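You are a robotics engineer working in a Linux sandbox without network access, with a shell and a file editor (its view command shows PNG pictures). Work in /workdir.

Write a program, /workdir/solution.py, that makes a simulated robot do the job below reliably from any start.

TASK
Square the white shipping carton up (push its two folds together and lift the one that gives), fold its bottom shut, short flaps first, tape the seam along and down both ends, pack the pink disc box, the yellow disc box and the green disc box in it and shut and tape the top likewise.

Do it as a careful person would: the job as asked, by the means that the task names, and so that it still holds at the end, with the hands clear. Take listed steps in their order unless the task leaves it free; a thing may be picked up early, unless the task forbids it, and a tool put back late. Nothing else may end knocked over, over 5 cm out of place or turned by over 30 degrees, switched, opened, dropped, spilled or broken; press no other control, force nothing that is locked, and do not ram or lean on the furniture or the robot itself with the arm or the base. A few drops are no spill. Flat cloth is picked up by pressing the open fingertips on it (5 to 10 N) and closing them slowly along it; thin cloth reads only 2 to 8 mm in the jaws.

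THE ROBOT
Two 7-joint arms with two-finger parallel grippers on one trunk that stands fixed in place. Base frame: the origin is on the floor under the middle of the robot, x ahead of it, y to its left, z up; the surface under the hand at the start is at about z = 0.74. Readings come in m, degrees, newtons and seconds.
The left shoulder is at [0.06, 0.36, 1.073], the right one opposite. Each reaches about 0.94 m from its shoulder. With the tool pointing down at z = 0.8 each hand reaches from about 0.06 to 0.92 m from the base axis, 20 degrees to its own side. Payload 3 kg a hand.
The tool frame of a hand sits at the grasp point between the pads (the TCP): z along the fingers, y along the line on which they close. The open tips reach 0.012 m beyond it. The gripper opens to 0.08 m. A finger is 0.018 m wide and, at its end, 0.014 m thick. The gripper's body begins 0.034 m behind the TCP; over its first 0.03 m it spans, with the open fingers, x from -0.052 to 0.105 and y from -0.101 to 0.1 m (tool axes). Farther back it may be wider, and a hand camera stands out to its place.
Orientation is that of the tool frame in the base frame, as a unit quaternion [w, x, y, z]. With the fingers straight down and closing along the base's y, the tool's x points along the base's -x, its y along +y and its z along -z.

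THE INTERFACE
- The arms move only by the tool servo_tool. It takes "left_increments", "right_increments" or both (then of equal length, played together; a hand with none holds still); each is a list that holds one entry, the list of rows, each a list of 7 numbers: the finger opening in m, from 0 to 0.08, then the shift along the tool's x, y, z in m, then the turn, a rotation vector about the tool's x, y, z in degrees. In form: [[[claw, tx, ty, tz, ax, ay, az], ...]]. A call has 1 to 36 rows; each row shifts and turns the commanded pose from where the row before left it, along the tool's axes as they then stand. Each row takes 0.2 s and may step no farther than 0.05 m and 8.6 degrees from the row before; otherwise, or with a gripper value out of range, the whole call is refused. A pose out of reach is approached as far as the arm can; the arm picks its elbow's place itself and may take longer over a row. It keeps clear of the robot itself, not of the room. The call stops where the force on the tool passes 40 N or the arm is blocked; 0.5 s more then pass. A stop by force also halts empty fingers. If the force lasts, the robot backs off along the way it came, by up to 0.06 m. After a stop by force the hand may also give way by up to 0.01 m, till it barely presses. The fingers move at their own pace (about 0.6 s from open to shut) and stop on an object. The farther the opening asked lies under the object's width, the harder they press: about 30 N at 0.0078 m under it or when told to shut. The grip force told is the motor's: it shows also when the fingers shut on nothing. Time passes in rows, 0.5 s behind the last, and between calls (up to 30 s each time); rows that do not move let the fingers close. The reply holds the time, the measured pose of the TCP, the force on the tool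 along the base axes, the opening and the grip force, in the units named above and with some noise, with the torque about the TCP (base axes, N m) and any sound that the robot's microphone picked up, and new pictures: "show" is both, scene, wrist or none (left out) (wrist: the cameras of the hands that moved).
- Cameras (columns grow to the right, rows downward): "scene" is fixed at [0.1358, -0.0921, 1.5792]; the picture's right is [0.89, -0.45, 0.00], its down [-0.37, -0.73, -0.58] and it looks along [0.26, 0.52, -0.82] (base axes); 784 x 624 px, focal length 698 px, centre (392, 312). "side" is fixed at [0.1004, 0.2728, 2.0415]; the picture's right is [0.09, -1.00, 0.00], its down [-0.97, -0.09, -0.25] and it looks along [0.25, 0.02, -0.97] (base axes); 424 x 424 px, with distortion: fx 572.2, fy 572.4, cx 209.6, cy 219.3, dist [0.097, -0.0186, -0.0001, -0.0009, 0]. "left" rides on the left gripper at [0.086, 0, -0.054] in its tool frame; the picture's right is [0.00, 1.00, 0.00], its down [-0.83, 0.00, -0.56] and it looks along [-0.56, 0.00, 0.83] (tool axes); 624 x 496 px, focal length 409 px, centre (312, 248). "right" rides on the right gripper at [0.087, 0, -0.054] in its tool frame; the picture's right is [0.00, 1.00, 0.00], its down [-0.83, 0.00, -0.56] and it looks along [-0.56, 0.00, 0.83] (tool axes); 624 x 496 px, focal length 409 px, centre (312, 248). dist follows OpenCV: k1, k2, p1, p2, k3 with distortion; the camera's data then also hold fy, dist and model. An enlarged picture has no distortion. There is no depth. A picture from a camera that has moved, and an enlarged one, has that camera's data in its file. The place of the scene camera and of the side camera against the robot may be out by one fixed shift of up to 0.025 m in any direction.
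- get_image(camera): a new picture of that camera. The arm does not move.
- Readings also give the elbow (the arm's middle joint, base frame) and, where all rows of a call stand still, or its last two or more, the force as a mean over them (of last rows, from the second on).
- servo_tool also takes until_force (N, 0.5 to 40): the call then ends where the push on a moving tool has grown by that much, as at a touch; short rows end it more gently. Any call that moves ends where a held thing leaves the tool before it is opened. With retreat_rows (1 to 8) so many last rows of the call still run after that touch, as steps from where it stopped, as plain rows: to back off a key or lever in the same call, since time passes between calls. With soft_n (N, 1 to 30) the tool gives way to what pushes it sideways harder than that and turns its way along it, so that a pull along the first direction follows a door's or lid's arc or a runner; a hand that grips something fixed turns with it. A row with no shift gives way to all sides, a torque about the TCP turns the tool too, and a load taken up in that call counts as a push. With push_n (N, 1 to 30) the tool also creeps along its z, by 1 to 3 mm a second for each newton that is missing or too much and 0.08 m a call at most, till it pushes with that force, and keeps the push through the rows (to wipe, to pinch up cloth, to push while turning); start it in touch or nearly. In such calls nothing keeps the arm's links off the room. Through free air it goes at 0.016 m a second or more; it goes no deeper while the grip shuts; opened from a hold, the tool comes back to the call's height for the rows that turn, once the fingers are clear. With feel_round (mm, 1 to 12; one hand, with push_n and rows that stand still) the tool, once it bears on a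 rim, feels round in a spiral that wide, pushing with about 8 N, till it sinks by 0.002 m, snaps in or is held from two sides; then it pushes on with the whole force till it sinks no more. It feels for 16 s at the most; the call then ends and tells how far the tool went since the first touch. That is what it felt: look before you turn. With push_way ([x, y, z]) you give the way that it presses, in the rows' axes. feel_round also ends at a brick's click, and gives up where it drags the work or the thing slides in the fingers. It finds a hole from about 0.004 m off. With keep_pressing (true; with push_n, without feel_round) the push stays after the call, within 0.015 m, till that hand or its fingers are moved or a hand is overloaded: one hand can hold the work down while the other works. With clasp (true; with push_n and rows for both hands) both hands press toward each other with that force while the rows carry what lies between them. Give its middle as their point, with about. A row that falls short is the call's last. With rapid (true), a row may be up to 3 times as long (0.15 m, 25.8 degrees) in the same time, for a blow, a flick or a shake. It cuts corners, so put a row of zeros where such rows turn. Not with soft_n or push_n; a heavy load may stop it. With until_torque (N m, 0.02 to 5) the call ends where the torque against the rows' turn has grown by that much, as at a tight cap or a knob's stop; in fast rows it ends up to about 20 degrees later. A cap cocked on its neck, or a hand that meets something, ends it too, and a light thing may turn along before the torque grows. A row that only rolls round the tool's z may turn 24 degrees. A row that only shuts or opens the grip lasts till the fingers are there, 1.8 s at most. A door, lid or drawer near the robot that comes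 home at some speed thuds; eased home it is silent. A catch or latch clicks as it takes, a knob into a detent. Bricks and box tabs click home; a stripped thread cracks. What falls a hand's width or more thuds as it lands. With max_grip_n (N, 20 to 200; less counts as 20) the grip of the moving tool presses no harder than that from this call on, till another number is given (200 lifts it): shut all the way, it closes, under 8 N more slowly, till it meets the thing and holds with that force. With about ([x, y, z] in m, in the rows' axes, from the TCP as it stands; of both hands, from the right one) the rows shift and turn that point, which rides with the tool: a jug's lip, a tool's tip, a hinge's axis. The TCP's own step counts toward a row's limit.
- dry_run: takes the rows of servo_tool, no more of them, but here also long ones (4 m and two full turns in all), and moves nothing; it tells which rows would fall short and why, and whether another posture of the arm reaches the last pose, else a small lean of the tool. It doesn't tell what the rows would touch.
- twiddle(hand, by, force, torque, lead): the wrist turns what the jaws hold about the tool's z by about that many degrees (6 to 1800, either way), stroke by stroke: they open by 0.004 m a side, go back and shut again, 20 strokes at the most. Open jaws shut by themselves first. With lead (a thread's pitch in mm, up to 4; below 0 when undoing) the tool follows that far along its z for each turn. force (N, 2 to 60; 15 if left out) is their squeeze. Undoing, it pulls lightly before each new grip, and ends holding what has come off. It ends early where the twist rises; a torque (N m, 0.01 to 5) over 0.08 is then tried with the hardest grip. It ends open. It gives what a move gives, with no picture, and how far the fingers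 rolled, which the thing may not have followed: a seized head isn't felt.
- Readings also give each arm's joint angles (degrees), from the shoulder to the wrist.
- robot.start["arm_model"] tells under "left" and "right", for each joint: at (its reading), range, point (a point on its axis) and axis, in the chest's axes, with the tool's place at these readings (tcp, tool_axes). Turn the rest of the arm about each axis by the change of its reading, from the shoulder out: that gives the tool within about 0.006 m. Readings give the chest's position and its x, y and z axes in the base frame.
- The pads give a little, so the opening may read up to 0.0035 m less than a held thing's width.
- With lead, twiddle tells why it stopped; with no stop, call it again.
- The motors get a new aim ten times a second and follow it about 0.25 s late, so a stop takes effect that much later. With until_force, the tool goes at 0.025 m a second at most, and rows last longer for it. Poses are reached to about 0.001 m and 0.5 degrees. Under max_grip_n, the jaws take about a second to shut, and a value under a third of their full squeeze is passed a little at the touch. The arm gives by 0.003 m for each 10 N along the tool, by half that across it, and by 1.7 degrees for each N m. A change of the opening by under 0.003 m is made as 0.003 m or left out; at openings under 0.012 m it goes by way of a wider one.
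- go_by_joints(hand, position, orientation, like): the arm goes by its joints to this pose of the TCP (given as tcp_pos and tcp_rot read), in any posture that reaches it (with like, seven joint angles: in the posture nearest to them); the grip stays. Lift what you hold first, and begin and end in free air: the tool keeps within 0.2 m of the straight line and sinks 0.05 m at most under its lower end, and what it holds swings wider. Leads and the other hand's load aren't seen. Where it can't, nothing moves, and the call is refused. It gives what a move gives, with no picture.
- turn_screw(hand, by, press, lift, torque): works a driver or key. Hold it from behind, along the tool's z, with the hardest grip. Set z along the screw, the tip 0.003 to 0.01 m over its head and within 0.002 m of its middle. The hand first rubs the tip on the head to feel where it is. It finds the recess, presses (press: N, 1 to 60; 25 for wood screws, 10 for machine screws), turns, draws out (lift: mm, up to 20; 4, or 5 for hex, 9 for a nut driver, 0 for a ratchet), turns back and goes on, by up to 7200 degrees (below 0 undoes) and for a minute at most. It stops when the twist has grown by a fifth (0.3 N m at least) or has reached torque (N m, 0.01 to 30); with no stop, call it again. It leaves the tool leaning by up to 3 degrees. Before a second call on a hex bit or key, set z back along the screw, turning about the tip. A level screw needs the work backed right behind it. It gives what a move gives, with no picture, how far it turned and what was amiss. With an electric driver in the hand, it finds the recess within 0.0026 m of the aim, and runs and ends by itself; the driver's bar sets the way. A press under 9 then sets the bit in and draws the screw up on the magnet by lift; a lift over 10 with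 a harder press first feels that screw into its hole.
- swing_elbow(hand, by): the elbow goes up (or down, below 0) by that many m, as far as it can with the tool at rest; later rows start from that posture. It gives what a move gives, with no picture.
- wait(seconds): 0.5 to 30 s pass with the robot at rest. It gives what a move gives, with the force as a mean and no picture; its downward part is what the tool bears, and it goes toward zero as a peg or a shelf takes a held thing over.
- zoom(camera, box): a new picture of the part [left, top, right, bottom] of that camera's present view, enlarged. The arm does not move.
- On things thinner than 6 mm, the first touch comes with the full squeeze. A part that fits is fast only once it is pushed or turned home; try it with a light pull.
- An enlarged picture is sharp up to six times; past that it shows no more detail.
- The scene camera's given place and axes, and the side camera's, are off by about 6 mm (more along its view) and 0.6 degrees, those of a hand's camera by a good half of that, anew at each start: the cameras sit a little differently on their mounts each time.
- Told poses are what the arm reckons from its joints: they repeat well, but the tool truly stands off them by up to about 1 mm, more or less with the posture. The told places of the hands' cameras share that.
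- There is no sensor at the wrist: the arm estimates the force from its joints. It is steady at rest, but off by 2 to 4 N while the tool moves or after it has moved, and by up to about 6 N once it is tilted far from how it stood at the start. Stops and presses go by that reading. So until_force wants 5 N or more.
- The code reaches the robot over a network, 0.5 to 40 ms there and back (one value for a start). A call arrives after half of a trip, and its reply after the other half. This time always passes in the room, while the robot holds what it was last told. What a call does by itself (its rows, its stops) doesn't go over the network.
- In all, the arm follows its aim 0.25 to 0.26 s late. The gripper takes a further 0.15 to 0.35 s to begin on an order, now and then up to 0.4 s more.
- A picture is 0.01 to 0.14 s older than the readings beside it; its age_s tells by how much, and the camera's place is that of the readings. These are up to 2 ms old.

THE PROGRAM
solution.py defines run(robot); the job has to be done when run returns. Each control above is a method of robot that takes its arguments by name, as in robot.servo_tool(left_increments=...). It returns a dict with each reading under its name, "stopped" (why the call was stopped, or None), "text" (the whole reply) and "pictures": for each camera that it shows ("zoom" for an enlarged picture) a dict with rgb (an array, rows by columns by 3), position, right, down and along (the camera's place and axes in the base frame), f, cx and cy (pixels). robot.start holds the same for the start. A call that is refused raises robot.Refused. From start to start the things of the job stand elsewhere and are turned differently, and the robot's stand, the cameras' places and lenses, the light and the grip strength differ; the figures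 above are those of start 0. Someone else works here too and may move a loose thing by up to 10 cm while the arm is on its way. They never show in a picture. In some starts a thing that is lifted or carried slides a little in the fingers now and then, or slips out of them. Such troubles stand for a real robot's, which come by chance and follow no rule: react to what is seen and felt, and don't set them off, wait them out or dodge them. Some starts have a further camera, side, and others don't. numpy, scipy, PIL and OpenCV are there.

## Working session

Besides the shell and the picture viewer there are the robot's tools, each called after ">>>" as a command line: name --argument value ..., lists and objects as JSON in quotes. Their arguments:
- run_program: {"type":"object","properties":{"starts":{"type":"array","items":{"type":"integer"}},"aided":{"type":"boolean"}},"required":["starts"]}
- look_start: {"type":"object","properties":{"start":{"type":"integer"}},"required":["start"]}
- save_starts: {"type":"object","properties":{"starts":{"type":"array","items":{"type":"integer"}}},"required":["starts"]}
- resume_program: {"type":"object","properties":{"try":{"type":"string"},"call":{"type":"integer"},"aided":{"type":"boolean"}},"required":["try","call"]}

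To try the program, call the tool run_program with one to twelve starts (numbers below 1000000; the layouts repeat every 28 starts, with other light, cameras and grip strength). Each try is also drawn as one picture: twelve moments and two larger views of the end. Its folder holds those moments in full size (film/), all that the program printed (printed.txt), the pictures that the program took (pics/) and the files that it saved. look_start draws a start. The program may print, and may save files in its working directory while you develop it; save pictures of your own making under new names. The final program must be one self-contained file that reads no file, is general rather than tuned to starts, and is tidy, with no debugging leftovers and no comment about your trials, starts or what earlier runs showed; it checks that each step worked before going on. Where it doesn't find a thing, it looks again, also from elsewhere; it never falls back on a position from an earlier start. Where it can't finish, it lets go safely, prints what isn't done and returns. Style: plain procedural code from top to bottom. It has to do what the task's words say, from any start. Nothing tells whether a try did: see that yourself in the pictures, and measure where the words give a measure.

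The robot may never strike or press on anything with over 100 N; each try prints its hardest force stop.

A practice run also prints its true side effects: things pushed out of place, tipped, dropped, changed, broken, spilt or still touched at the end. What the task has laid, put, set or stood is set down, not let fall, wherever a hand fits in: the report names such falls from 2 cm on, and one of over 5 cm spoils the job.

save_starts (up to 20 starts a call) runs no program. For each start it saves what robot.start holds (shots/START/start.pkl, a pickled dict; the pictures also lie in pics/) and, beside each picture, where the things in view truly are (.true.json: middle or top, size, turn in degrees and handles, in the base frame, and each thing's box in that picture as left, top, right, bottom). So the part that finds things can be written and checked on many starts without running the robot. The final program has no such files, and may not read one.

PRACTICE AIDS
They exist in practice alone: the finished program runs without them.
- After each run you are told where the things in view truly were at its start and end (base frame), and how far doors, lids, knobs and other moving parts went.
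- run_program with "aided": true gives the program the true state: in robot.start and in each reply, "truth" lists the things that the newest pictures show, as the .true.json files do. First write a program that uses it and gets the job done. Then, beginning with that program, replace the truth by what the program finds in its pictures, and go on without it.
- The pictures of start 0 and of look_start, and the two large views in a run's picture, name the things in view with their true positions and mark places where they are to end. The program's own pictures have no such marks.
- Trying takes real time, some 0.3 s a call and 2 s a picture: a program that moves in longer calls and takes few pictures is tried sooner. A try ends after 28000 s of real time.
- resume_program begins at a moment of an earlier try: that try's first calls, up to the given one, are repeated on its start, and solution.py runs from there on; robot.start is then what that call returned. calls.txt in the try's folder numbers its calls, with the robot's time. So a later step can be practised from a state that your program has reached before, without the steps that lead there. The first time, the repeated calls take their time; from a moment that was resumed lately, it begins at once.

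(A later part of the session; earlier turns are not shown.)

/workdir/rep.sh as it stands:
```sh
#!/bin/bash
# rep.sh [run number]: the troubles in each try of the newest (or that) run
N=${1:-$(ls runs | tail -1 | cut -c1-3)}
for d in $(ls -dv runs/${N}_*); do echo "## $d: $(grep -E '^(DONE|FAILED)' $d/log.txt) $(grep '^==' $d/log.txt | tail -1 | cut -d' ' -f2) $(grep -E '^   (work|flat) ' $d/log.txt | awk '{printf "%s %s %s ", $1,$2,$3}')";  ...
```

>>> run_program --starts '[139,144,148]'

```text
start 139: the program ran to its end; ended at 874 s after 406 calls; force stops 0; side effects: none; picture: runs/123_start139/film.png
truly, at the start (base frame, m): disc box middle [0.356, 0.47, 0.778], turned -9.0 degrees; white shipping carton inside top [0.485, 0.364, 0.813], turned -101.0 degrees; disc box middle [0.326, 0.401, 0.778], turned -27.0 degrees; disc box middle [0.486, 0.531, 0.778], turned -111.0 degrees; white shipping carton right top flap middle [0.575, 0.172, 0.744], turned to -0.0 degrees (shut 90.0, open 0.0); red tape gun middle [0.557, -0.18, 0.769], turned 3.0 degrees; white shipping carton back top flap middle [0.585, 0.201, 0.75], turned to 0.0 degrees (shut 90.0, open 0.0); white shipping carton right wall middle [0.495, 0.188, 0.744], turned to 2.0 degrees (shut 90.0, open 0.0); white shipping carton back wall middle [0.501, 0.218, 0.75], turned to 178.0 degrees (shut 90.0, open 0.0); leaflet middle [0.785, 0.239, 0.873], turned -93.0 degrees; white shipping carton back bottom flap middle [0.417, 0.235, 0.75], turned to 0.0 degrees (shut 90.0, open 0.0); white shipping carton left bottom flap middle [0.454, 0.401, 0.747], turned to 0.0 degrees (shut 90.0, open 0.0); white shipping carton front bottom flap middle [0.445, 0.372, 0.741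], turned to 0.0 degrees (shut 90.0, open 0.0); white shipping carton front top flap middle [0.613, 0.338, 0.741], turned to 0.0 degrees (shut 90.0, open 0.0); white shipping carton left wall middle [0.535, 0.385, 0.747], turned to 2.0 degrees (shut 90.0, open 0.0); white shipping carton left top flap middle [0.615, 0.368, 0.747], turned to 0.0 degrees (shut 90.0, open 0.0)
truly, at the end (base frame, m): white shipping carton middle [0.488, 0.183, 0.791], turned 1.0 degrees; disc box middle [0.536, 0.143, 0.784], turned 1.0 degrees; white shipping carton inside top [0.49, 0.112, 0.747], turned 1.0 degrees; disc box middle [0.542, 0.089, 0.784], turned 175.0 degrees; disc box middle [0.45, 0.339, 0.756], turned 160.0 degrees; white shipping carton front top flap middle [0.487, 0.214, 0.859], turned to -60.9 degrees (shut 90.0, open 0.0); white shipping carton left top flap middle [0.392, 0.11, 0.873], turned to 1.3 degrees (shut 90.0, open 0.0); white shipping carton back top flap middle [0.498, 0.01, 0.86], turned to -57.9 degrees (shut 90.0, open 0.0); white shipping carton right top flap middle [0.594, 0.114, 0.873], turned to 0.6 degrees (shut 90.0, open 0.0); white shipping carton back wall middle [0.498, 0.041, 0.791], turned to 92.8 degrees (shut 90.0, open 0.0)
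truly, parts that move: white shipping carton right top flap turns from 90 (shut) to 0 (open) degrees: -0 at the start, -0 to 0.8 on the way, 0.6 at the end; white shipping carton back top flap turns from 90 (shut) to 0 (open) degrees: 0 at the start, -105.8 to 1.8 on the way, -57.9 at the end; white shipping carton right wall turns from 90 (shut) to 0 (open) degrees: 2 at the start, 2 to 121.9 on the way, 87.2 at the end; white shipping carton back wall turns from 90 (shut) to 0 (open) degrees: 178 at the start, 58.1 to 178 on the way, 92.8 at the end; white shipping carton back bottom flap turns from 90 (shut) to 0 (open) degrees: 0 at the start, -1.7 to 90.3 on the way, 89.9 at the end; white shipping carton left bottom flap turns from 90 (shut) to 0 (open) degrees: 0 at the start, 0 to 123.7 on the way, 89.8 at the end; white shipping carton front bottom flap turns from 90 (shut) to 0 (open) degrees: 0 at the start, -1.5 to 90.3 on the way, 90.1 at the end; white shipping carton front top flap turns from 90 (shut) to 0 (open) degrees: 0 at the start, -111.3 to 2.4 on the way, -60.9 at the end

start 144: the program ran to its end; ended at 1062 s after 438 calls; force stops 0; side effects: none; picture: runs/123_start144/film.png
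truly, at the start (base frame, m): disc box middle [0.506, 0.516, 0.778], turned 111.0 degrees; white shipping carton inside top [0.62, 0.213, 0.813], turned -165.0 degrees; disc box middle [0.417, 0.399, 0.778], turned -114.0 degrees; disc box middle [0.689, 0.491, 0.778], turned 152.0 degrees; white shipping carton right top flap middle [0.489, 0.047, 0.744], turned to -0.0 degrees (shut 90.0, open 0.0); white shipping carton right wall middle [0.467, 0.126, 0.744], turned to 2.0 degrees (shut 90.0, open 0.0); white shipping carton back top flap middle [0.519, 0.051, 0.75], turned to 0.0 degrees (shut 90.0, open 0.0); white shipping carton back wall middle [0.497, 0.134, 0.75], turned to 178.0 degrees (shut 90.0, open 0.0); white shipping carton right bottom flap middle [0.446, 0.206, 0.744], turned to -0.0 degrees (shut 90.0, open 0.0); white shipping carton back bottom flap middle [0.475, 0.217, 0.75], turned to 0.0 degrees (shut 90.0, open 0.0); red tape gun middle [0.589, -0.136, 0.769], turned 10.0 degrees; white shipping carton front top flap middle [0.654, 0.088, 0.741], turned to 0.0 degrees (shut 90.0, open 0.0); white shipping carton left top flap middle [0.682, 0.099, 0.747], turned to 0.0 degrees (shut 90.0, open 0.0); white shipping carton left wall middle [0.661, 0.178, 0.747], turned to 2.0 degrees (shut 90.0, open 0.0); white shipping carton front bottom flap middle [0.61, 0.253, 0.741], turned to 0.0 degrees (shut 90.0, open 0.0)
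truly, at the end (base frame, m): white shipping carton middle [0.512, 0.178, 0.791], turned 2.0 degrees; disc box middle [0.562, 0.138, 0.784], turned 3.0 degrees; white shipping carton inside top [0.515, 0.106, 0.747], turned 2.0 degrees; disc box middle [0.465, 0.133, 0.784], turned 4.0 degrees; white shipping carton back top flap middle [0.517, 0.07, 0.841], turned to 90.1 degrees (shut 90.0, open 0.0); white shipping carton left top flap middle [0.449, 0.104, 0.838], turned to 90.0 degrees (shut 90.0, open 0.0); white shipping carton front top flap middle [0.514, 0.142, 0.841], turned to 90.3 degrees (shut 90.0, open 0.0); white shipping carton back wall middle [0.518, 0.035, 0.791], turned to 90.2 degrees (shut 90.0, open 0.0); white shipping carton right top flap middle [0.581, 0.109, 0.838], turned to 90.0 degrees (shut 90.0, open 0.0); white shipping carton left wall middle [0.414, 0.102, 0.791], turned to 89.8 degrees (shut 90.0, open 0.0)
truly, parts that move: white shipping carton right top flap turns from 90 (shut) to 0 (open) degrees: -0 at the start, -0 to 101.8 on the way, 90 at the end; white shipping carton right wall turns from 90 (shut) to 0 (open) degrees: 2 at the start, 2 to 130.6 on the way, 89.8 at the end; white shipping carton back top flap turns from 90 (shut) to 0 (open) degrees: 0 at the start, -106.3 to 90.3 on the way, 90.1 at the end; white shipping carton back wall turns from 90 (shut) to 0 (open) degrees: 178 at the start, 49.4 to 178 on the way, 90.2 at the end; white shipping carton right bottom flap turns from 90 (shut) to 0 (open) degrees: -0 at the start, -0 to 111.7 on the way, 89.7 at the end; white shipping carton back bottom flap turns from 90 (shut) to 0 (open) degrees: 0 at the start, -1.7 to 90.3 on the way, 90 at the end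; white shipping carton front top flap turns from 90 (shut) to 0 (open) degrees: 0 at the start, -108.9 to 90.3 on the way, 90.3 at the end; white shipping carton left top flap turns from 90 (shut) to 0 (open) degrees: 0 at the start, 0 to 100.1 on the way, 90 at the end

start 148: the program ran to its end; ended at 1291 s after 513 calls; force stops 0; side effects: none; picture: runs/123_start148/film.png
truly, at the start (base frame, m): white shipping carton middle [0.673, -0.295, 0.741], turned -132.0 degrees; disc box middle [0.757, -0.081, 0.778], turned 158.0 degrees; white shipping carton inside top [0.64, -0.265, 0.813], turned -132.0 degrees; disc box middle [0.874, -0.2, 0.778], turned 93.0 degrees; disc box middle [0.912, -0.094, 0.778], turned -53.0 degrees; white shipping carton back bottom flap middle [0.516, -0.342, 0.75], turned to 0.0 degrees (shut 90.0, open 0.0); white shipping carton right bottom flap middle [0.499, -0.366, 0.744], turned to -0.0 degrees (shut 90.0, open 0.0); white shipping carton back wall middle [0.58, -0.399, 0.75], turned to 178.0 degrees (shut 90.0, open 0.0); white shipping carton right wall middle [0.559, -0.422, 0.744], turned to 2.0 degrees (shut 90.0, open 0.0); white shipping carton front bottom flap middle [0.61, -0.238, 0.741], turned to 0.0 degrees (shut 90.0, open 0.0); white shipping carton left bottom flap middle [0.633, -0.218, 0.747], turned to 0.0 degrees (shut 90.0, open 0.0); white shipping carton back top flap middle [0.643, -0.456, 0.75], turned to 0.0 degrees (shut 90.0, open 0.0); white shipping carton left wall middle [0.694, -0.273, 0.747], turned to 2.0 degrees (shut 90.0, open 0.0); white shipping carton right top flap middle [0.62, -0.476, 0.744], turned to -0.0 degrees (shut 90.0, open 0.0);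 white shipping carton front top flap middle [0.737, -0.353, 0.741], turned to 0.0 degrees (shut 90.0, open 0.0); white shipping carton left top flap middle [0.754, -0.328, 0.747], turned to 0.0 degrees (shut 90.0, open 0.0)
truly, at the end (base frame, m): white shipping carton middle [0.645, -0.187, 0.791], turned -13.0 degrees; disc box middle [0.685, -0.243, 0.784], turned -14.0 degrees; white shipping carton inside top [0.629, -0.257, 0.747], turned -13.0 degrees; disc box middle [0.671, -0.297, 0.784], turned -14.0 degrees; disc box middle [0.591, -0.22, 0.784], turned 167.0 degrees; white shipping carton front top flap middle [0.637, -0.222, 0.841], turned to 90.3 degrees (shut 90.0, open 0.0); white shipping carton left top flap middle [0.568, -0.241, 0.838], turned to 90.0 degrees (shut 90.0, open 0.0); white shipping carton back top flap middle [0.627, -0.293, 0.841], turned to 90.1 degrees (shut 90.0, open 0.0); white shipping carton right top flap middle [0.696, -0.274, 0.838], turned to 90.0 degrees (shut 90.0, open 0.0); white shipping carton left wall middle [0.533, -0.234, 0.791], turned to 87.3 degrees (shut 90.0, open 0.0); white shipping carton back wall middle [0.619, -0.328, 0.791], turned to 92.7 degrees (shut 90.0, open 0.0)
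truly, parts that move: white shipping carton back bottom flap turns from 90 (shut) to 0 (open) degrees: 0 at the start, -2 to 90.3 on the way, 90 at the end; white shipping carton right bottom flap turns from 90 (shut) to 0 (open) degrees: -0 at the start, -0 to 108.2 on the way, 89.7 at the end; white shipping carton back wall turns from 90 (shut) to 0 (open) degrees: 178 at the start, 48.6 to 178 on the way, 92.7 at the end; white shipping carton right wall turns from 90 (shut) to 0 (open) degrees: 2 at the start, 2 to 131.4 on the way, 87.3 at the end; white shipping carton front bottom flap turns from 90 (shut) to 0 (open) degrees: 0 at the start, -1.5 to 90.3 on the way, 90 at the end; white shipping carton left bottom flap turns from 90 (shut) to 0 (open) degrees: 0 at the start, 0 to 107.9 on the way, 89.7 at the end; white shipping carton back top flap turns from 90 (shut) to 0 (open) degrees: 0 at the start, -109 to 90.3 on the way, 90.1 at the end; white shipping carton left wall turns from 90 (shut) to 0 (open) degrees: 2 at the start, 2 to 131.4 on the way, 87.3 at the end
```

```bash
cd /workdir && ./rep.sh 123 220 200 | head -150; wc -l src/*.py
```

```text
## runs/123_start139: FAILED pack the green box 13 work 493,113,0 0.3+0.7 flat 481,107,5 0.9+1.2 
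     ?? t=557.8 right drift from -5,47,65,70,-21,102,-125 to -93,31,146,124,-17,79,4 not -31,-50,51,122,39,91,-45
     !! t=657.8 heard: thud
     !! t=657.8 stopped in row 10 (left hand): the held thing left the tool
SNAG pack the yellow box: a move was stopped: stopped in row 10 (left hand): the held thing left the tool
[snag] t=657.8 | L p=426,255,1094 e=0,0,0 F=-4,-2,-1 g=0.0 q=-57,-64,55,141,48,89,56 | R p=470,-155,1335 e=0,0,-1 F=-3,0,0 q=-84,27,130,95,-20,102,-40
SNAG It has not worked to pack the yellow box.
SNAG pack the green box: a move was stopped: stopped (left hand): the held thing left the tool
[snag] t=745.2 | L p=510,413,1094 e=0,0,0 F=-1,-1,0 g=0.0 q=-5,-17,-2,134,-1,63,-7 | R p=297,-170,1281 e=1,-1,-1 F=-2,-1,-1 q=-8,-57,22,131,27,96,-45
SNAG It has not worked to pack the green box.
SNAG pack the green box: the left arm has no posture for the next move.
[snag] t=766.1 | L p=383,482,1098 e=1,-1,0 F=-3,-1,1 q=-13,-34,-7,146,-4,74,8 | R p=296,-168,1282 e=0,0,0 F=-3,1,-2 q=-8,-57,22,131,27,96,-44
[snag] t=792.4 | L p=334,339,1098 e=-1,1,0 F=-3,-1,0 q=4,-49,0,156,1,79,4 | R p=296,-169,1283 e=0,-1,1 F=-4,0,-2 q=-8,-58,22,131,27,96,-44
[snag] t=817.1 | L p=334,339,1097 e=0,0,-1 F=-2,-3,0 q=8,-49,-4,155,-2,79,7 | R p=296,-167,1282 e=0,1,0 F=1,-3,-2 q=-7,-57,22,131,27,96,-44
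[snag] t=841.4 | L p=332,339,1098 e=-1,0,0 F=-1,-3,0 q=0,-49,3,156,3,80,1 | R p=296,-169,1282 e=0,0,0 F=-1,2,-1 q=-7,-57,22,131,26,95,-44
## runs/123_start144: DONE t=1062 17 work 520,115,0 0.0+0.3 flat 594,184,-15 1.6+1.4 
     !! t=200.2 right hand : row 3 (row 3: the arm is stretched; short by 0.017 m and 0.0 degrees)
   shift green 688,491,151 688,471,151 askew 0
## runs/123_start148: DONE t=1291 17 work 629,-269,-12 8.0+1.7 flat 576,-330,-25 1.5+2.3 
   shift green 913,-94,127 873,-94,82 askew 90
   shift pink 753,-80,159 773,-80,203 askew 44
   shift yellow 875,-200,93 835,-360,48 askew -30
   shift green 872,-94,82 832,-114,82 askew -90
   shift green 832,-113,82 772,-93,82 askew 0
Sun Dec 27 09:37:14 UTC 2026
     1 src/_r.py
   504 src/core.py
   113 src/dev.py
   132 src/find.py
     6 src/head.py
   613 src/job.py
   241 src/paths.py
   344 src/room.py
   363 src/see.py
    31 src/truth.py
    19 src/x1.py
     5 src/x2.py
  2372 total
```

```bash
cd /workdir && cat src/job.py
```

```text
# ---------------------------------------------------------------- taking hold and letting go

def grip(hand, least, most, what, squeeze=200):
    if not least < set_jaws(hand, 0.0, squeeze) < most:
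        raise Snag('the %s does not sit in the hand' % what)


def withdraw(hand, opening, by=0.05):
    set_jaws(hand, opening)
    S['held'].pop(hand, None)
    work(**{hand: backed(S[hand], by)}, step=0.01)


def put_back(hand):
    """Sets what the hand holds down where it was taken."""
    home = S['held'][hand]
    if np.linalg.norm((S[hand][0] - home[0])[:2]) > 0.01:
        reach(hand, [home])
    if not servo(**{hand: raised(home, 0.03)}, step=0.012):
        servo(**{hand: raised(home, -0.004)}, step=0.003, until_force=6)
    pause(1)
    note('down', hand)  # dev
    if 'gun place' in S and jaws(hand) > 0.015:
        S['at']['tape gun'] = S.pop('gun place')
    withdraw(hand, float(np.clip(jaws(hand) + 0.02, 0.05, 0.08)))


def let_go():
    """Sets down what the hands hold, and takes them up. A hand that holds the carton down is the last to leave."""
    pause(1)
    for hand in HANDS:
        sync(hand)
        if jaws(hand) < 0.015:
            S['held'].pop(hand, None)
    for hand in list(S['held']):
        servo(**{hand: above(hand, S[hand])}, step=0.01)
    for hand in HANDS:
        if hand not in S['held'] and S[hand][2] == 0:
            if jaws(hand) > 0.0012:
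                servo(**{hand: shifted(hand, -0.04 * Z)}, step=0.004, until_force=6)
            servo(**{hand: S[hand][:2] + (min(jaws(hand) + 0.015, 0.08),)}, hold=3)
        servo(**{hand: shifted(hand, 0.015 * (Z - S[hand][1][:, 2]))}, step=0.005)
    for hand in HANDS:
        servo(**{hand: above(hand, S[hand])}, step=0.015)
    for hand in list(S['held']):
        put_back(hand)


# ---------------------------------------------------------------- making room

def carried_along(pose, start, end):
    """Where a hand's pose goes if it rides on a thing that goes from start to end."""
    turn = rot(Z, end[2] - start[2])
    return placed(0 * Z, end) + turn @ (pose[0] - placed(0 * Z, start)), turn @ pose[1], pose[2]


def lower_onto(name, hand, grasp, peek=None):
    """Makes the grasp true by where the hand sees the thing from nearby, and feels its way to it:
    along the fingers, or straight down if it has looked from another pose."""
    move(**{hand: peek or backed(grasp, PEEK)}, step=0.025)
    seen = seen_again(name, hand)
    if seen is None:
        raise Snag('the %s is not where it was' % name)
    grasp, S['at'][name] = carried_along(grasp, S['at'][name], seen), seen
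    for aside in (0, 0.0025, -0.0025, 0.005, -0.005):
        tried = moved(grasp, aside * grasp[1][:, 1])
        hover = raised(tried, 0.045) if peek else backed(tried, 0.033)
        move(**{hand: hover}, step=0.015)
        servo(**{hand: tried}, step=0.005, until_force=7)
        if np.linalg.norm(S[hand][0] - tried[0]) < 0.007:
            return
        print('     !! felt', I(measured(hand)[0] * 1e3))  # dev
        work(**{hand: hover}, step=0.008)
    raise Snag('the fingers do not get round the %s' % name)


def drag(hand, path):
    """Open fingertips press on a thing and take it along the path."""
    move(**{hand: raised(path[0], 0.012)}, step=0.02)
    free = force(hand)[2]
    for depth in np.arange(0.003, 0.014, 0.002):
        work(**{hand: raised(path[0], -depth)}, step=0.005, hold=2)
        if force(hand)[2] - free > 8:
            break
    work(**{hand: [raised(pose, -depth) for pose in path]}, step=0.007, turn=3, hold=2)
    work(**{hand: shifted(hand, 0.03 * Z)}, step=0.01)


def slide_box(name, kept_clear):
    """Slides a box to a place where it is in nobody's way and easy to grasp. Tells whether there was such a way."""
    def go(_):
        options = sliding_paths(name, kept_clear)
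        return options[reach(hand, *(path for _, path in options))]

    hand = S['lead']
    find_again(name, True)
    if not sliding_paths(name, kept_clear):
        return False
    goal, (peek, hold, there) = approach(name, go, hand)
    print('   shift', name, I(S['at'][name] * (1e3, 1e3, 1)), I(goal * (1e3, 1e3, 1)), 'askew %d' % wrap(azimuth(hold[1][:, 0]) - S['at'][name][2], 180))  # dev
    if name in COLOURS:
        lower_onto(name, hand, hold)
        grip(hand, 0.027, 0.078, name + ' box')
        there = there[:2] + (0.0,)
        work(**{hand: [raised(S[hand], 0.003), raised(there, 0.003), there]}, step=0.006, turn=4)
        withdraw(hand, hold[2])
    else:
        move(**{hand: peek}, step=0.025)
        drag(hand, [hold, there])
    S['at'][name] = goal
    find_again(name, True)
    return True


def shift_box(name, kept_clear):
    """Slides a box; if need be, after the boxes beside it that leave the hand no room. Tells whether it could."""
    if slide_box(name, kept_clear):
        return True
    others = other_things(name)
    for _, hold in itertools.islice(sliding_holds(name, [other for other in others if other not in BOXES]), 3):
        beside = [other for other in others if other in BOXES and room(way_down(hold), [other]) < 0.014]
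        if beside and all(slide_box(other, np.vstack([kept_clear, way_down(hold)])) for other in beside):
            return slide_box(name, kept_clear)
    return False


def drag_flat_carton(goal, gain):
    """Open fingertips press on the carton's middle and take it along. They turn farther than it is to turn, as it lags."""
    def go(flat):
        route = drag_route(flat, goal)
        print('   route', *[I(at * (1e3, 1e3, 1)) for at in route])  # dev
        paths = [[tip_at(placed(0.012 * Z, at), frame(-Z, heading(flat[2] + turn + gain * (at[2] - flat[2]))), 0.08)
                  for at in route] for turn in (90, 270)]
        return reach_either([(hand, path) for hand in HANDS[::-1] for path in paths])

    drag(*approach('flat carton', go, *HANDS))
    see_carton('flat carton', goal)


def clear_places():
    """Chooses where to work and where to square the carton up, and slides boxes out of the way; round one that cannot be slid
    it chooses anew. Gives the flat carton's place, and the points that must stay free."""
    movable = list(COLOURS)
    for _ in range(4):
        S['work'] = choose_work_place(movable)
        print('   work', I(S['work'] * (1e3, 1e3, 1)), S['dbg'])  # dev
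        goal = choose_flat_place(carton(), S['work'], movable)
        print('   flat', I(goal * (1e3, 1e3, 1)), S['dbg'])  # dev
        needed = np.vstack([work_sweep(S['work']), flat_sweep(goal), dragging_sweep(carton(), goal)])
        movable = [colour for colour in movable if room(needed, [colour]) > 0.014 or shift_box(colour, needed)]
        if room(needed, COLOURS) > 0.005:
            return goal, needed
    raise Snag('the boxes leave no room for the work')


def lay_out():
    """Makes room, fetches far boxes while the way to them is free, and brings the flat carton to its place."""
    goal, needed = clear_places()
    for colour in COLOURS:
        if beyond_reach(S['at'][colour]) > 0.07:
            shift_box(colour, needed)
    gain = 1.1
    for _ in range(6):
        if same_place(carton(), goal, 0.012, 5):
            return
        asked = wrap(goal[2] - carton()[2])
        drag_flat_carton(goal, gain)
        if abs(asked) > 8:
            gain = np.clip(gain / max(1 - wrap(goal[2] - carton()[2]) / asked, 0.1), 1, 2)
    raise Snag('the flat carton does not come to its place')


# ---------------------------------------------------------------- squaring the carton up and turning it over

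def square_up():
    """Pushes the folds together and lifts them, well past square, as the card springs back. Leaves it on a short wall."""
    def go(flat):
        wide = [raised(pose, 0.012) for pose in fold_poses(flat, 2, 0, -0.024, 0)]
        reach_both([[first] + path[::5] for first, path in zip(wide, fold_paths(flat, OPENING))])
        return flat, wide

    flat, wide = approach('flat carton', go, *HANDS)
    opening, aside = fold_paths(flat, OPENING), heading(flat[2] + 90)
    move(*wide, step=0.02)
    work(*(raised(path[0], 0.004) for path in opening), step=0.004)
    work(opening[0][0], opening[1][0], step=0.001)
    work(*opening, hold=2)
    pause(30)
    pause(15)
    work(*fold_paths(flat, EASING))
    work(shifted('left', 0.03 * (Z + aside)), shifted('right', 0.03 * Z - 0.02 * aside), step=0.006)


def is_squared():
    return see_carton('lying sleeve', lying_pose(carton()))


def stand_up(shut):
    """Pinches a long flap of the lying carton, and stands the carton at the work place with that end on top."""
    def go(lying):
        return reach_either(standing_paths(lying, S['work'], shut))

    hand, (before, pinch, *swing, off) = approach(S['form'], go, *HANDS)
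    print('   stand', hand, round(90 - np.degrees(np.arccos(-pinch[1][2, 2]))))  # dev
    move(**{hand: before})
    work(**{hand: pinch}, step=0.01)
    grip(hand, 0.0012, 0.006, 'flap')
    work(**{hand: swing}, step=0.008, turn=4, hold=2)
    set_jaws(hand, 0.04)
    work(**{hand: off}, step=0.01)


def stands(shut):
    return see_carton(standing_form(shut), opened(S['work'], 0 if shut else 5))


def standing_form(shut):
    return 'standing carton' if shut else 'standing sleeve'


def tip_over():
    """Takes the carton between both hands and lays it on its far end, with its mouth toward the robot."""
    pose, place, slopes = carton(), lying_place(S['work']), (50, 65)
    steep = slopes[reach_both(*(tipping_outline(pose, place, steep) for steep in slopes), dislike=1.5)]
    print('   steep', steep)  # dev
    work(*clasping_paths(pose, steep), step=0.01, until_force=10)
    work(*clasp_poses(pose, pose, 0, 0, -0.008, steep), step=0.008, hold=3)
    free = force('left') - force('right')
    for press in np.arange(0.002, 0.013, 0.0015):
        work(*clasp_poses(pose, pose, 0, 0, press, steep), step=0.004, hold=3)
        if (force('left') - force('right') - free) @ heading(pose[2] + 90) > 22:
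            break
    else:
        raise Snag('the carton is not between the hands')
    work(*tipping_paths(pose, place, press, steep), step=0.006, turn=3, hold=2)
    work(*clasp_poses(pose, place, 90, 0, -0.025, steep), step=0.006)


def lies():
    return see_carton('lying carton', opened(lying_place(S['work'])))


# ---------------------------------------------------------------- folding the flaps

SHORT_FLAPS, LONG_FLAPS = [4, 5], [6, 7]


def fold_short_flaps(packed):
    """Folds both at once, so that the carton stays where it is, and holds them past level till the creases have set."""
    def go(pose):
        far, near = (short_flap_path(pose, packed, end, 100 if packed else 105) for end in (1, -1))
        options = [led(far, near), led(near, far)]
        return options[reach_both(*([path[::5] for path in paths] for paths in options))]

    left, right = approach(S['form'], go, *HANDS)
    move(left[0], right[0], step=0.02)
    work(left, right)
    note('shorts', 'left', 'right')  # dev
    pause(20)
    work(left[:8:-1], right[:8:-1])


def short_flaps_folded(_):
    see_carton(S['form'], np.r_[carton()[:4], 62, 62, carton()[LONG_FLAPS]], *SHORT_FLAPS)
    return carton()[SHORT_FLAPS].min() > 35


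def fold_long_flaps(packed):
    """The lead hand keeps the short flaps down till the first long flap lies on them, and then folds the second."""
    def go(pose):
        keeping, second, first = long_flap_paths(pose, packed)
        reach_both(led(keeping[:1] + keeping + [second[0], second[-1]], first[:1] + first[-1:] * 5))
        return keeping, second, first, heading(pose[2] + 90)

    keeping, second, first, aside = approach(S['form'], go, *HANDS)
    move(*led(raised(keeping[0], 0.056), first[0]), step=0.02)
    work(*led(keeping[0], None), step=0.006, hold=2)
    work(*led(None, first), step=0.004)
    note('A', 'left', 'right')  # dev
    work(*led(keeping[1:] + second[:1], None), step=0.02)
    work(*led(second, None), step=0.004)
    work(*led(raised(second[-1], -0.0035), raised(first[-1], -0.0035)), hold=2)
    note('longs', 'left', 'right')  # dev
    pause(20)
    work(*led(second[:-7:-1], first[:-7:-1]), step=0.01)
    work(shifted('left', 0.02 * (Z + aside)), shifted('right', 0.02 * (Z - aside)), step=0.01)


def long_flaps_folded(_):
    see_carton(S['form'], opened(carton(), 0, 80, 50), *LONG_FLAPS)
    return carton()[LONG_FLAPS].min() > 30


def spread_long_flaps():
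    """Bends both long flaps outward, so that the hand can go down to the rim between them."""
    def go(pose):
        paths = spreading_paths(pose)
        reach_both([path[::5] for path in paths])
        return paths

    paths = approach(S['form'], go, *HANDS)
    move(*(raised(path[0], 0.03) for path in paths), step=0.02)
    work(*paths, step=0.006, hold=10)
    work(*([path[4], path[3], raised(path[3], 0.06)] for path in paths), step=0.01)


def long_flaps_spread():
    see_carton(S['form'], opened(carton(), 0, 0, -58), *LONG_FLAPS)
    return carton()[LONG_FLAPS].max() < -40


# ---------------------------------------------------------------- taping

def roll(top, ahead, *keys):
    """Takes the roller through these places (way, height, lean). Gives what was heard."""
    before = len(S['heard'])
    work(right=[rolling(top, ahead, *key) for key in keys], step=0.004, turn=3, hold=3)
    S['log'] += ' %s:%s%s' % (I(np.array(keys[-1][:2]) * 1e3).replace('-', ''), I([force('right') @ ahead] if abs(keys[-1][0]) > 0.1 else [force('right')[2]]), ('g%d' % (jaws('right') * 1e4 % 100) if jaws('right') > 0.022 else '') + ''.join(w[0].upper() for w in S['heard'][before:]))  # dev
    if not 0.018 < jaws('right') < 0.03:
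        raise Snag('the tape gun does not sit in the hand')
    return S['heard'][before:]


def tape_is_cut():
    return [sound for sound in S['heard'] if sound in ('rip', 'snap')][-1:] == ['snap']


def press_on(top, ahead, key, inward, free):
    """Takes the roller to a place, and inward from there till tape is heard to come off or it presses hard. Gives that place."""
    key, inward = np.array(key), np.array(inward)
    for _ in range(16):
        if 'rip' in roll(top, ahead, key) or (force('right') - free[0]) @ (inward[0] * ahead - inward[1] * Z) > 8 \
                or jaws('right') > free[1] + 0.001:
            return key
        key[:2] += 0.0015 * inward
    raise Snag('the roller does not meet the carton')


def tape_wall(top, ahead, way, heights, lean):
    roll(top, ahead, (way, heights[0], lean))
    free, inward = (force('right'), jaws('right')), -np.sign(way)
    for height in heights:
        way = press_on(top, ahead, (way, height, lean), (inward, 0), free)[0]
    return way


def run_tape(top, ahead, holding):
    """Up the far end, along the seam and down the near end, where tipping the gun back cuts the tape."""
    S['log'] = '   '  # dev
    move(right=[rolling(top, ahead, -0.13, 0.03, 5), rolling(top, ahead, -0.126, DOWN, 5)], step=0.01)
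    way = tape_wall(top, ahead, -0.119, WALL_HEIGHTS[::-1], 5)
    roll(top, ahead, (way - 0.004, 0.005, 5), (way, 0.016, 5), (-0.094, 0.016, 3))
    free = force('right'), jaws('right')
    height = press_on(top, ahead, (-0.094, 0.0135, 3), (0, -1), free)[1] - 0.001
    for way in (-0.078, -0.055, -0.03, 0, 0.03, 0.06, 0.094):
        roll(top, ahead, (way, height, np.interp(way, (-0.094, 0, 0.094), (3, -18, 34))))
        height += np.clip(0.0002 * (force('right')[2] - free[0][2] - 8), -0.001, 0.002)
        if way == 0:
            work(left=holding[1:5], step=0.02)
            work(left=holding[5], step=0.004, hold=2)
    roll(top, ahead, (0.103, height + 0.002, 42), (0.114, 0.01, 56), (0.121, 0.002, 70))
    way = tape_wall(top, ahead, 0.119, WALL_HEIGHTS, 76)
    for lean in range(44, 11, -4):
        if tape_is_cut() or 'snap' in roll(top, ahead, (way + 0.001, DOWN, lean)):
            break
    print(S.pop('log'))  # dev
    work(right=[rolling(top, ahead, 0.135, DOWN + 0.008, lean), rolling(top, ahead, 0.145, 0.06, lean)], step=0.012)


def take_gun(grasp):
    """Takes the gun by the handle with a finger against the roll, which keeps it from turning in the hand."""
    lower_onto('tape gun', 'right', grasp, gun_peek('tape gun', S['at']['tape gun'], grasp))
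    work(right=shifted('right', 0.011 * heading(S['at']['tape gun'][2])), step=0.002, hold=1)
    grip('right', 0.019, 0.025, 'tape gun')
    S['held']['right'] = carried_along(S['right'], S['at']['tape gun'], S.setdefault('gun place', S['at']['tape gun']))
    work(right=raised(S['right'], 0.02), step=0.005)
    gun_check()  # dev
    work(right=raised(S['right'], 0.06), step=0.012)


def tape_seam(packed):
    def go(pose):
        top, ahead, left = site(pose, rim_height(packed) + 0.0015)
        grasp, holding = gun_grasp(S['at']['tape gun']), holding_path(pose, packed)
        beside = [rolling(top - 0.03 * left, ahead, 0.02, 0.05, 5), rolling(top - 0.14 * left, ahead, -0.05, 0.035, 10)]
        reach_both((holding[:1] * 5 + holding + holding[-1:] * 7,
                    [grasp, raised(grasp, 0.08), beside[1]] + taping_path(pose, packed) + beside + [raised(grasp, 0.08)]))
        return top, ahead, grasp, holding, beside

    return_gun()
    find_again('tape gun')
    top, ahead, grasp, holding, beside = approach(S['form'], go, 'left')
    move(left=raised(holding[0], 0.06))
    work(left=holding[0], step=0.005, hold=2)
    take_gun(grasp)
    move(right=beside[1], step=0.02, turn=4)
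    run_tape(top, ahead, holding)
    work(left=raised(holding[-1], 0.06), step=0.01)
    work(right=beside + [raised(S['held']['right'], 0.08)], step=0.02, turn=4)
    put_back('right')


def drag_gun(name):
    def go(_):
        goal = handier_place(name)
        print('   shift gun', I(_ * (1e3, 1e3, 1)), I(goal * (1e3, 1e3, 1)))  # dev
        paths = dragging_paths(name, goal)
        return paths[reach('right', *paths)]

    drag('right', approach(name, go, 'right'))


def topple_gun(name):
    def go(_):
        paths = toppling_paths(name)
        return paths[reach('right', *paths)]

    grasp, *way = approach(name, go, 'right')
    print('   shift: topple', name, I(S['at'][name] * (1e3, 1e3, 1)))  # dev
    move(right=raised(grasp, 0.05), step=0.02)
    work(right=grasp, step=0.006, until_force=10)
    grip('right', 0.042, 0.06, 'tape gun')
    work(right=way[:2], step=0.015, turn=6)
    work(right=way[2:], step=0.008, turn=4, hold=2)
    withdraw('right', 0.08)
    S['at'][name] = S['gun place']


def turn_gun_over(name, path):
    (grasp, *up), (touching, *down) = path[:-7], path[-7:]
    lower_onto(name, 'right', grasp, gun_peek(name, S['at'][name], grasp))
    grip('right', 0.016, 0.025, 'tape gun', squeeze=20)
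    work(right=up, step=0.008, turn=4, hold=3)
    servo(right=raised(touching, -0.04), step=0.004, until_force=5)
    work(right=down, step=0.008, turn=4, hold=2)
    withdraw('right', 0.046)
    S['at'][name] = S['gun place']


def return_gun():
    """Takes the gun back to its place if it has slipped from the hand."""
    def go(gun):
        paths = returning_paths(name, gun)
        return paths[reach('right', *paths)]

    for _ in range(8):
        if 'gun place' not in S:
            return
        name = find_upright_or_fallen('tape gun')
        if name == 'tape gun' and same_place(S['at'][name], S['gun place'], 0.02, 12):
            del S['gun place']
        elif name in ON_EDGE:
            topple_gun(name)
        elif not returning_paths(name, S['at'][name]):
            drag_gun(name)
        elif name == 'tape gun':
            take_gun(approach(name, go, 'right')[0])
            put_back('right')
        else:
            turn_gun_over(name, approach(name, go, 'right'))
    raise Snag('the tape gun does not come back to its place')


def shows_tape(views, points):
    tones = [lookup(view['tone'], project(view, points)) for view in views]
    print('     tape', [round(float(np.mean(tone[:, :2].sum(1) > 0.5)), 2) for tone in tones])  # dev
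    return any(np.mean(tone[:, :2].sum(1) > 0.5) > 0.75 for tone in tones)


def is_taped(packed):
    """There is tape along the seam, as low as the flaps lie when they are flat, and down each end that a hand can look at."""
    see_carton(S['form'], opened(carton(), 0, 90, 90))
    views, top = S['views'], rim_height(packed) + 0.001
    pose = refine(views, SHAPES[S['form']], opened(carton(), 0, 90, 90), (6, 4, 3))
    if not shows_tape(views, placed(lattice(np.linspace(-0.095, 0.095, 20), (-0.008, 0.008), [top]), pose)):
        return False
    S['at'][S['form']] = pose
    for end in (-1, 1):
        points = placed(lattice([end * (LENGTH + 0.001)], (-0.008, 0, 0.008), top - np.linspace(0.02, 0.036, 5)), pose)
        if end > 0 or not shows_tape(views, points):
            closer = look_at(points.mean(0), -end * heading(pose[2]), 62, 0.36)
            if closer and not shows_tape(closer, points):
                return False
    return True


# ---------------------------------------------------------------- packing

def right_box(name):
    """Stands a fallen box up again."""
    def go(_):
        options = righting_paths(name)
        return options[reach(hand, *([backed(path[0], PEEK)] + path for _, path in options))]

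    hand = S['lead']
    goal, (grasp, *swing) = approach(name, go, hand)
    print('   shift: right', name, I(S['at'][name] * (1e3, 1e3, 1)), I(goal * (1e3, 1e3, 1)))  # dev
    lower_onto(name, hand, grasp)
    grip(hand, 0.072, 0.078, name + ' box')
    S['held'][hand] = S[hand]
    work(**{hand: swing[:-1]}, step=0.012, turn=5)
    S['held'][hand], S['at'][name] = swing[-1], goal
    put_back(hand)


def pack(colour):
    """Takes a box by its faces, a little off its middle, and stands it in the carton."""
    def go(box):
        grasps = [grasp for _, grasp in easy_grasps(colour, box)]
        whole_ways = [[grasp, above(hand, grasp), above(hand, put), put] for grasp in grasps]
        return grasps[reach(hand, *whole_ways, *([grasp] for grasp in grasps)) % len(grasps)]

    hand = S['lead']
    for _ in range(6):
        name = find_upright_or_fallen(colour)
        if name == colour and easy_grasps(name, S['at'][name]):
            break
        if name != colour and righting_paths(name):
            right_box(name)
        else:
            shift_box(name, placed(slab(LENGTH, WIDTH, 0.04), carton()))
    else:
        raise Snag('the %s box cannot be taken' % colour)
    put = slot_pose(carton(), S['slots'][0])
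    lower_onto(colour, hand, approach(colour, go, hand))
    grip(hand, 0.028, 0.035, colour + ' box')
    S['held'][hand] = S[hand]
    work(**{hand: above(hand, S[hand])}, step=0.015)
    reach(hand, [put])
    move(**{hand: raised(put, 0.17)}, step=0.02)
    if seen_again(S['form'], HANDS[hand == 'left']) is None:
        put = slot_pose(find_again(S['form']), S['slots'][0])
        move(**{hand: raised(put, 0.17)}, step=0.02, turn=6)
    servo(**{hand: put}, step=0.006, until_force=8)
    S['slots'] = S['slots'][1:] + S['slots'][:1]
    note('in', hand)  # dev
    if S[hand][0][2] > put[0][2] + 0.025:
        raise Snag('the %s box does not go in' % colour)
    withdraw(hand, 0.037, 0.11)


def shows_inside(views, colour):
    points = placed(slab(LENGTH - 0.02, WIDTH - 0.015, 0.08), carton())
    print('     inside', [round(float(np.mean(likeness(lookup(view['tone'], project(view, points)), colour) > 0.4)), 2) for view in views])  # dev
    return any(np.mean(likeness(lookup(view['tone'], project(view, points)), colour) > 0.4) > 0.03 for view in views)


def is_packed(colour):
    see_carton(S['form'], carton())
    middle, ahead, _ = site(carton(), 0.05)
    if not (shows_inside(S['views'], colour) or shows_inside(look_at(middle, ahead, 80), colour)):
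        return False
    forget(colour, 'fallen ' + colour)
    return True


# ---------------------------------------------------------------- the job

STEPS = [('look the table over', survey, None), ('bring the flat carton within reach', lay_out, None),
         ('square the carton up', square_up, is_squared), ('stand it bottom up', stand_up, stands, False),
         ('fold the short bottom flaps', fold_short_flaps, short_flaps_folded, False),
         ('fold the long bottom flaps', fold_long_flaps, long_flaps_folded, False),
         ('tape the bottom', tape_seam, is_taped, False), ('put the tape gun back', return_gun, None),
         ('lay the carton down', tip_over, lies), ('stand it upright', stand_up, stands, True),
         ('spread the long top flaps', spread_long_flaps, long_flaps_spread),
         *[('pack the %s box' % colour, pack, is_packed, colour) for colour in COLOURS],
         ('fold the short top flaps', fold_short_flaps, short_flaps_folded, True),
         ('fold the long top flaps', fold_long_flaps, long_flaps_folded, True),
         ('tape the top', tape_seam, is_taped, True), ('put the tape gun back', return_gun, None)]


def carry_out(words, action, check, *arguments):
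    """Does a step, and again if it has not worked. Tells whether it is done."""
    if not mark(words): return False  # dev
    for _ in range(5):
        try:
            try:
                action(*arguments)
            except (Snag, S['robot'].Refused) as snag:
                print('Trouble while trying to %s: %s.' % (words, snag))
                trouble()  # dev
                let_go()
                if check is None:
                    continue
            if check is None or check(*arguments):
                return True
            print('It has not worked to %s.' % words)
        except (Snag, S['robot'].Refused) as snag:
            print('Cannot go on: %s.' % snag)
            return False
    return False


def run(robot):
    begin(robot)
    to_do = list(STEPS)
    RESUMING(robot, to_do)  # dev
    try:
        while to_do and carry_out(*to_do[0]):
            del to_do[0]
    except Exception as error:
        print('Cannot go on: %r.' % error)
        CRASHED()  # dev
    try:
        if to_do:
            let_go()
        if 'work' in S:
            park(*HANDS)
    except (Snag, robot.Refused) as snag:
        print('The hands stay where they are: %s.' % snag)
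    print('Not done: %s.' % '; '.join(words for words, *_ in to_do) if to_do else 'The carton is packed and taped.')
```

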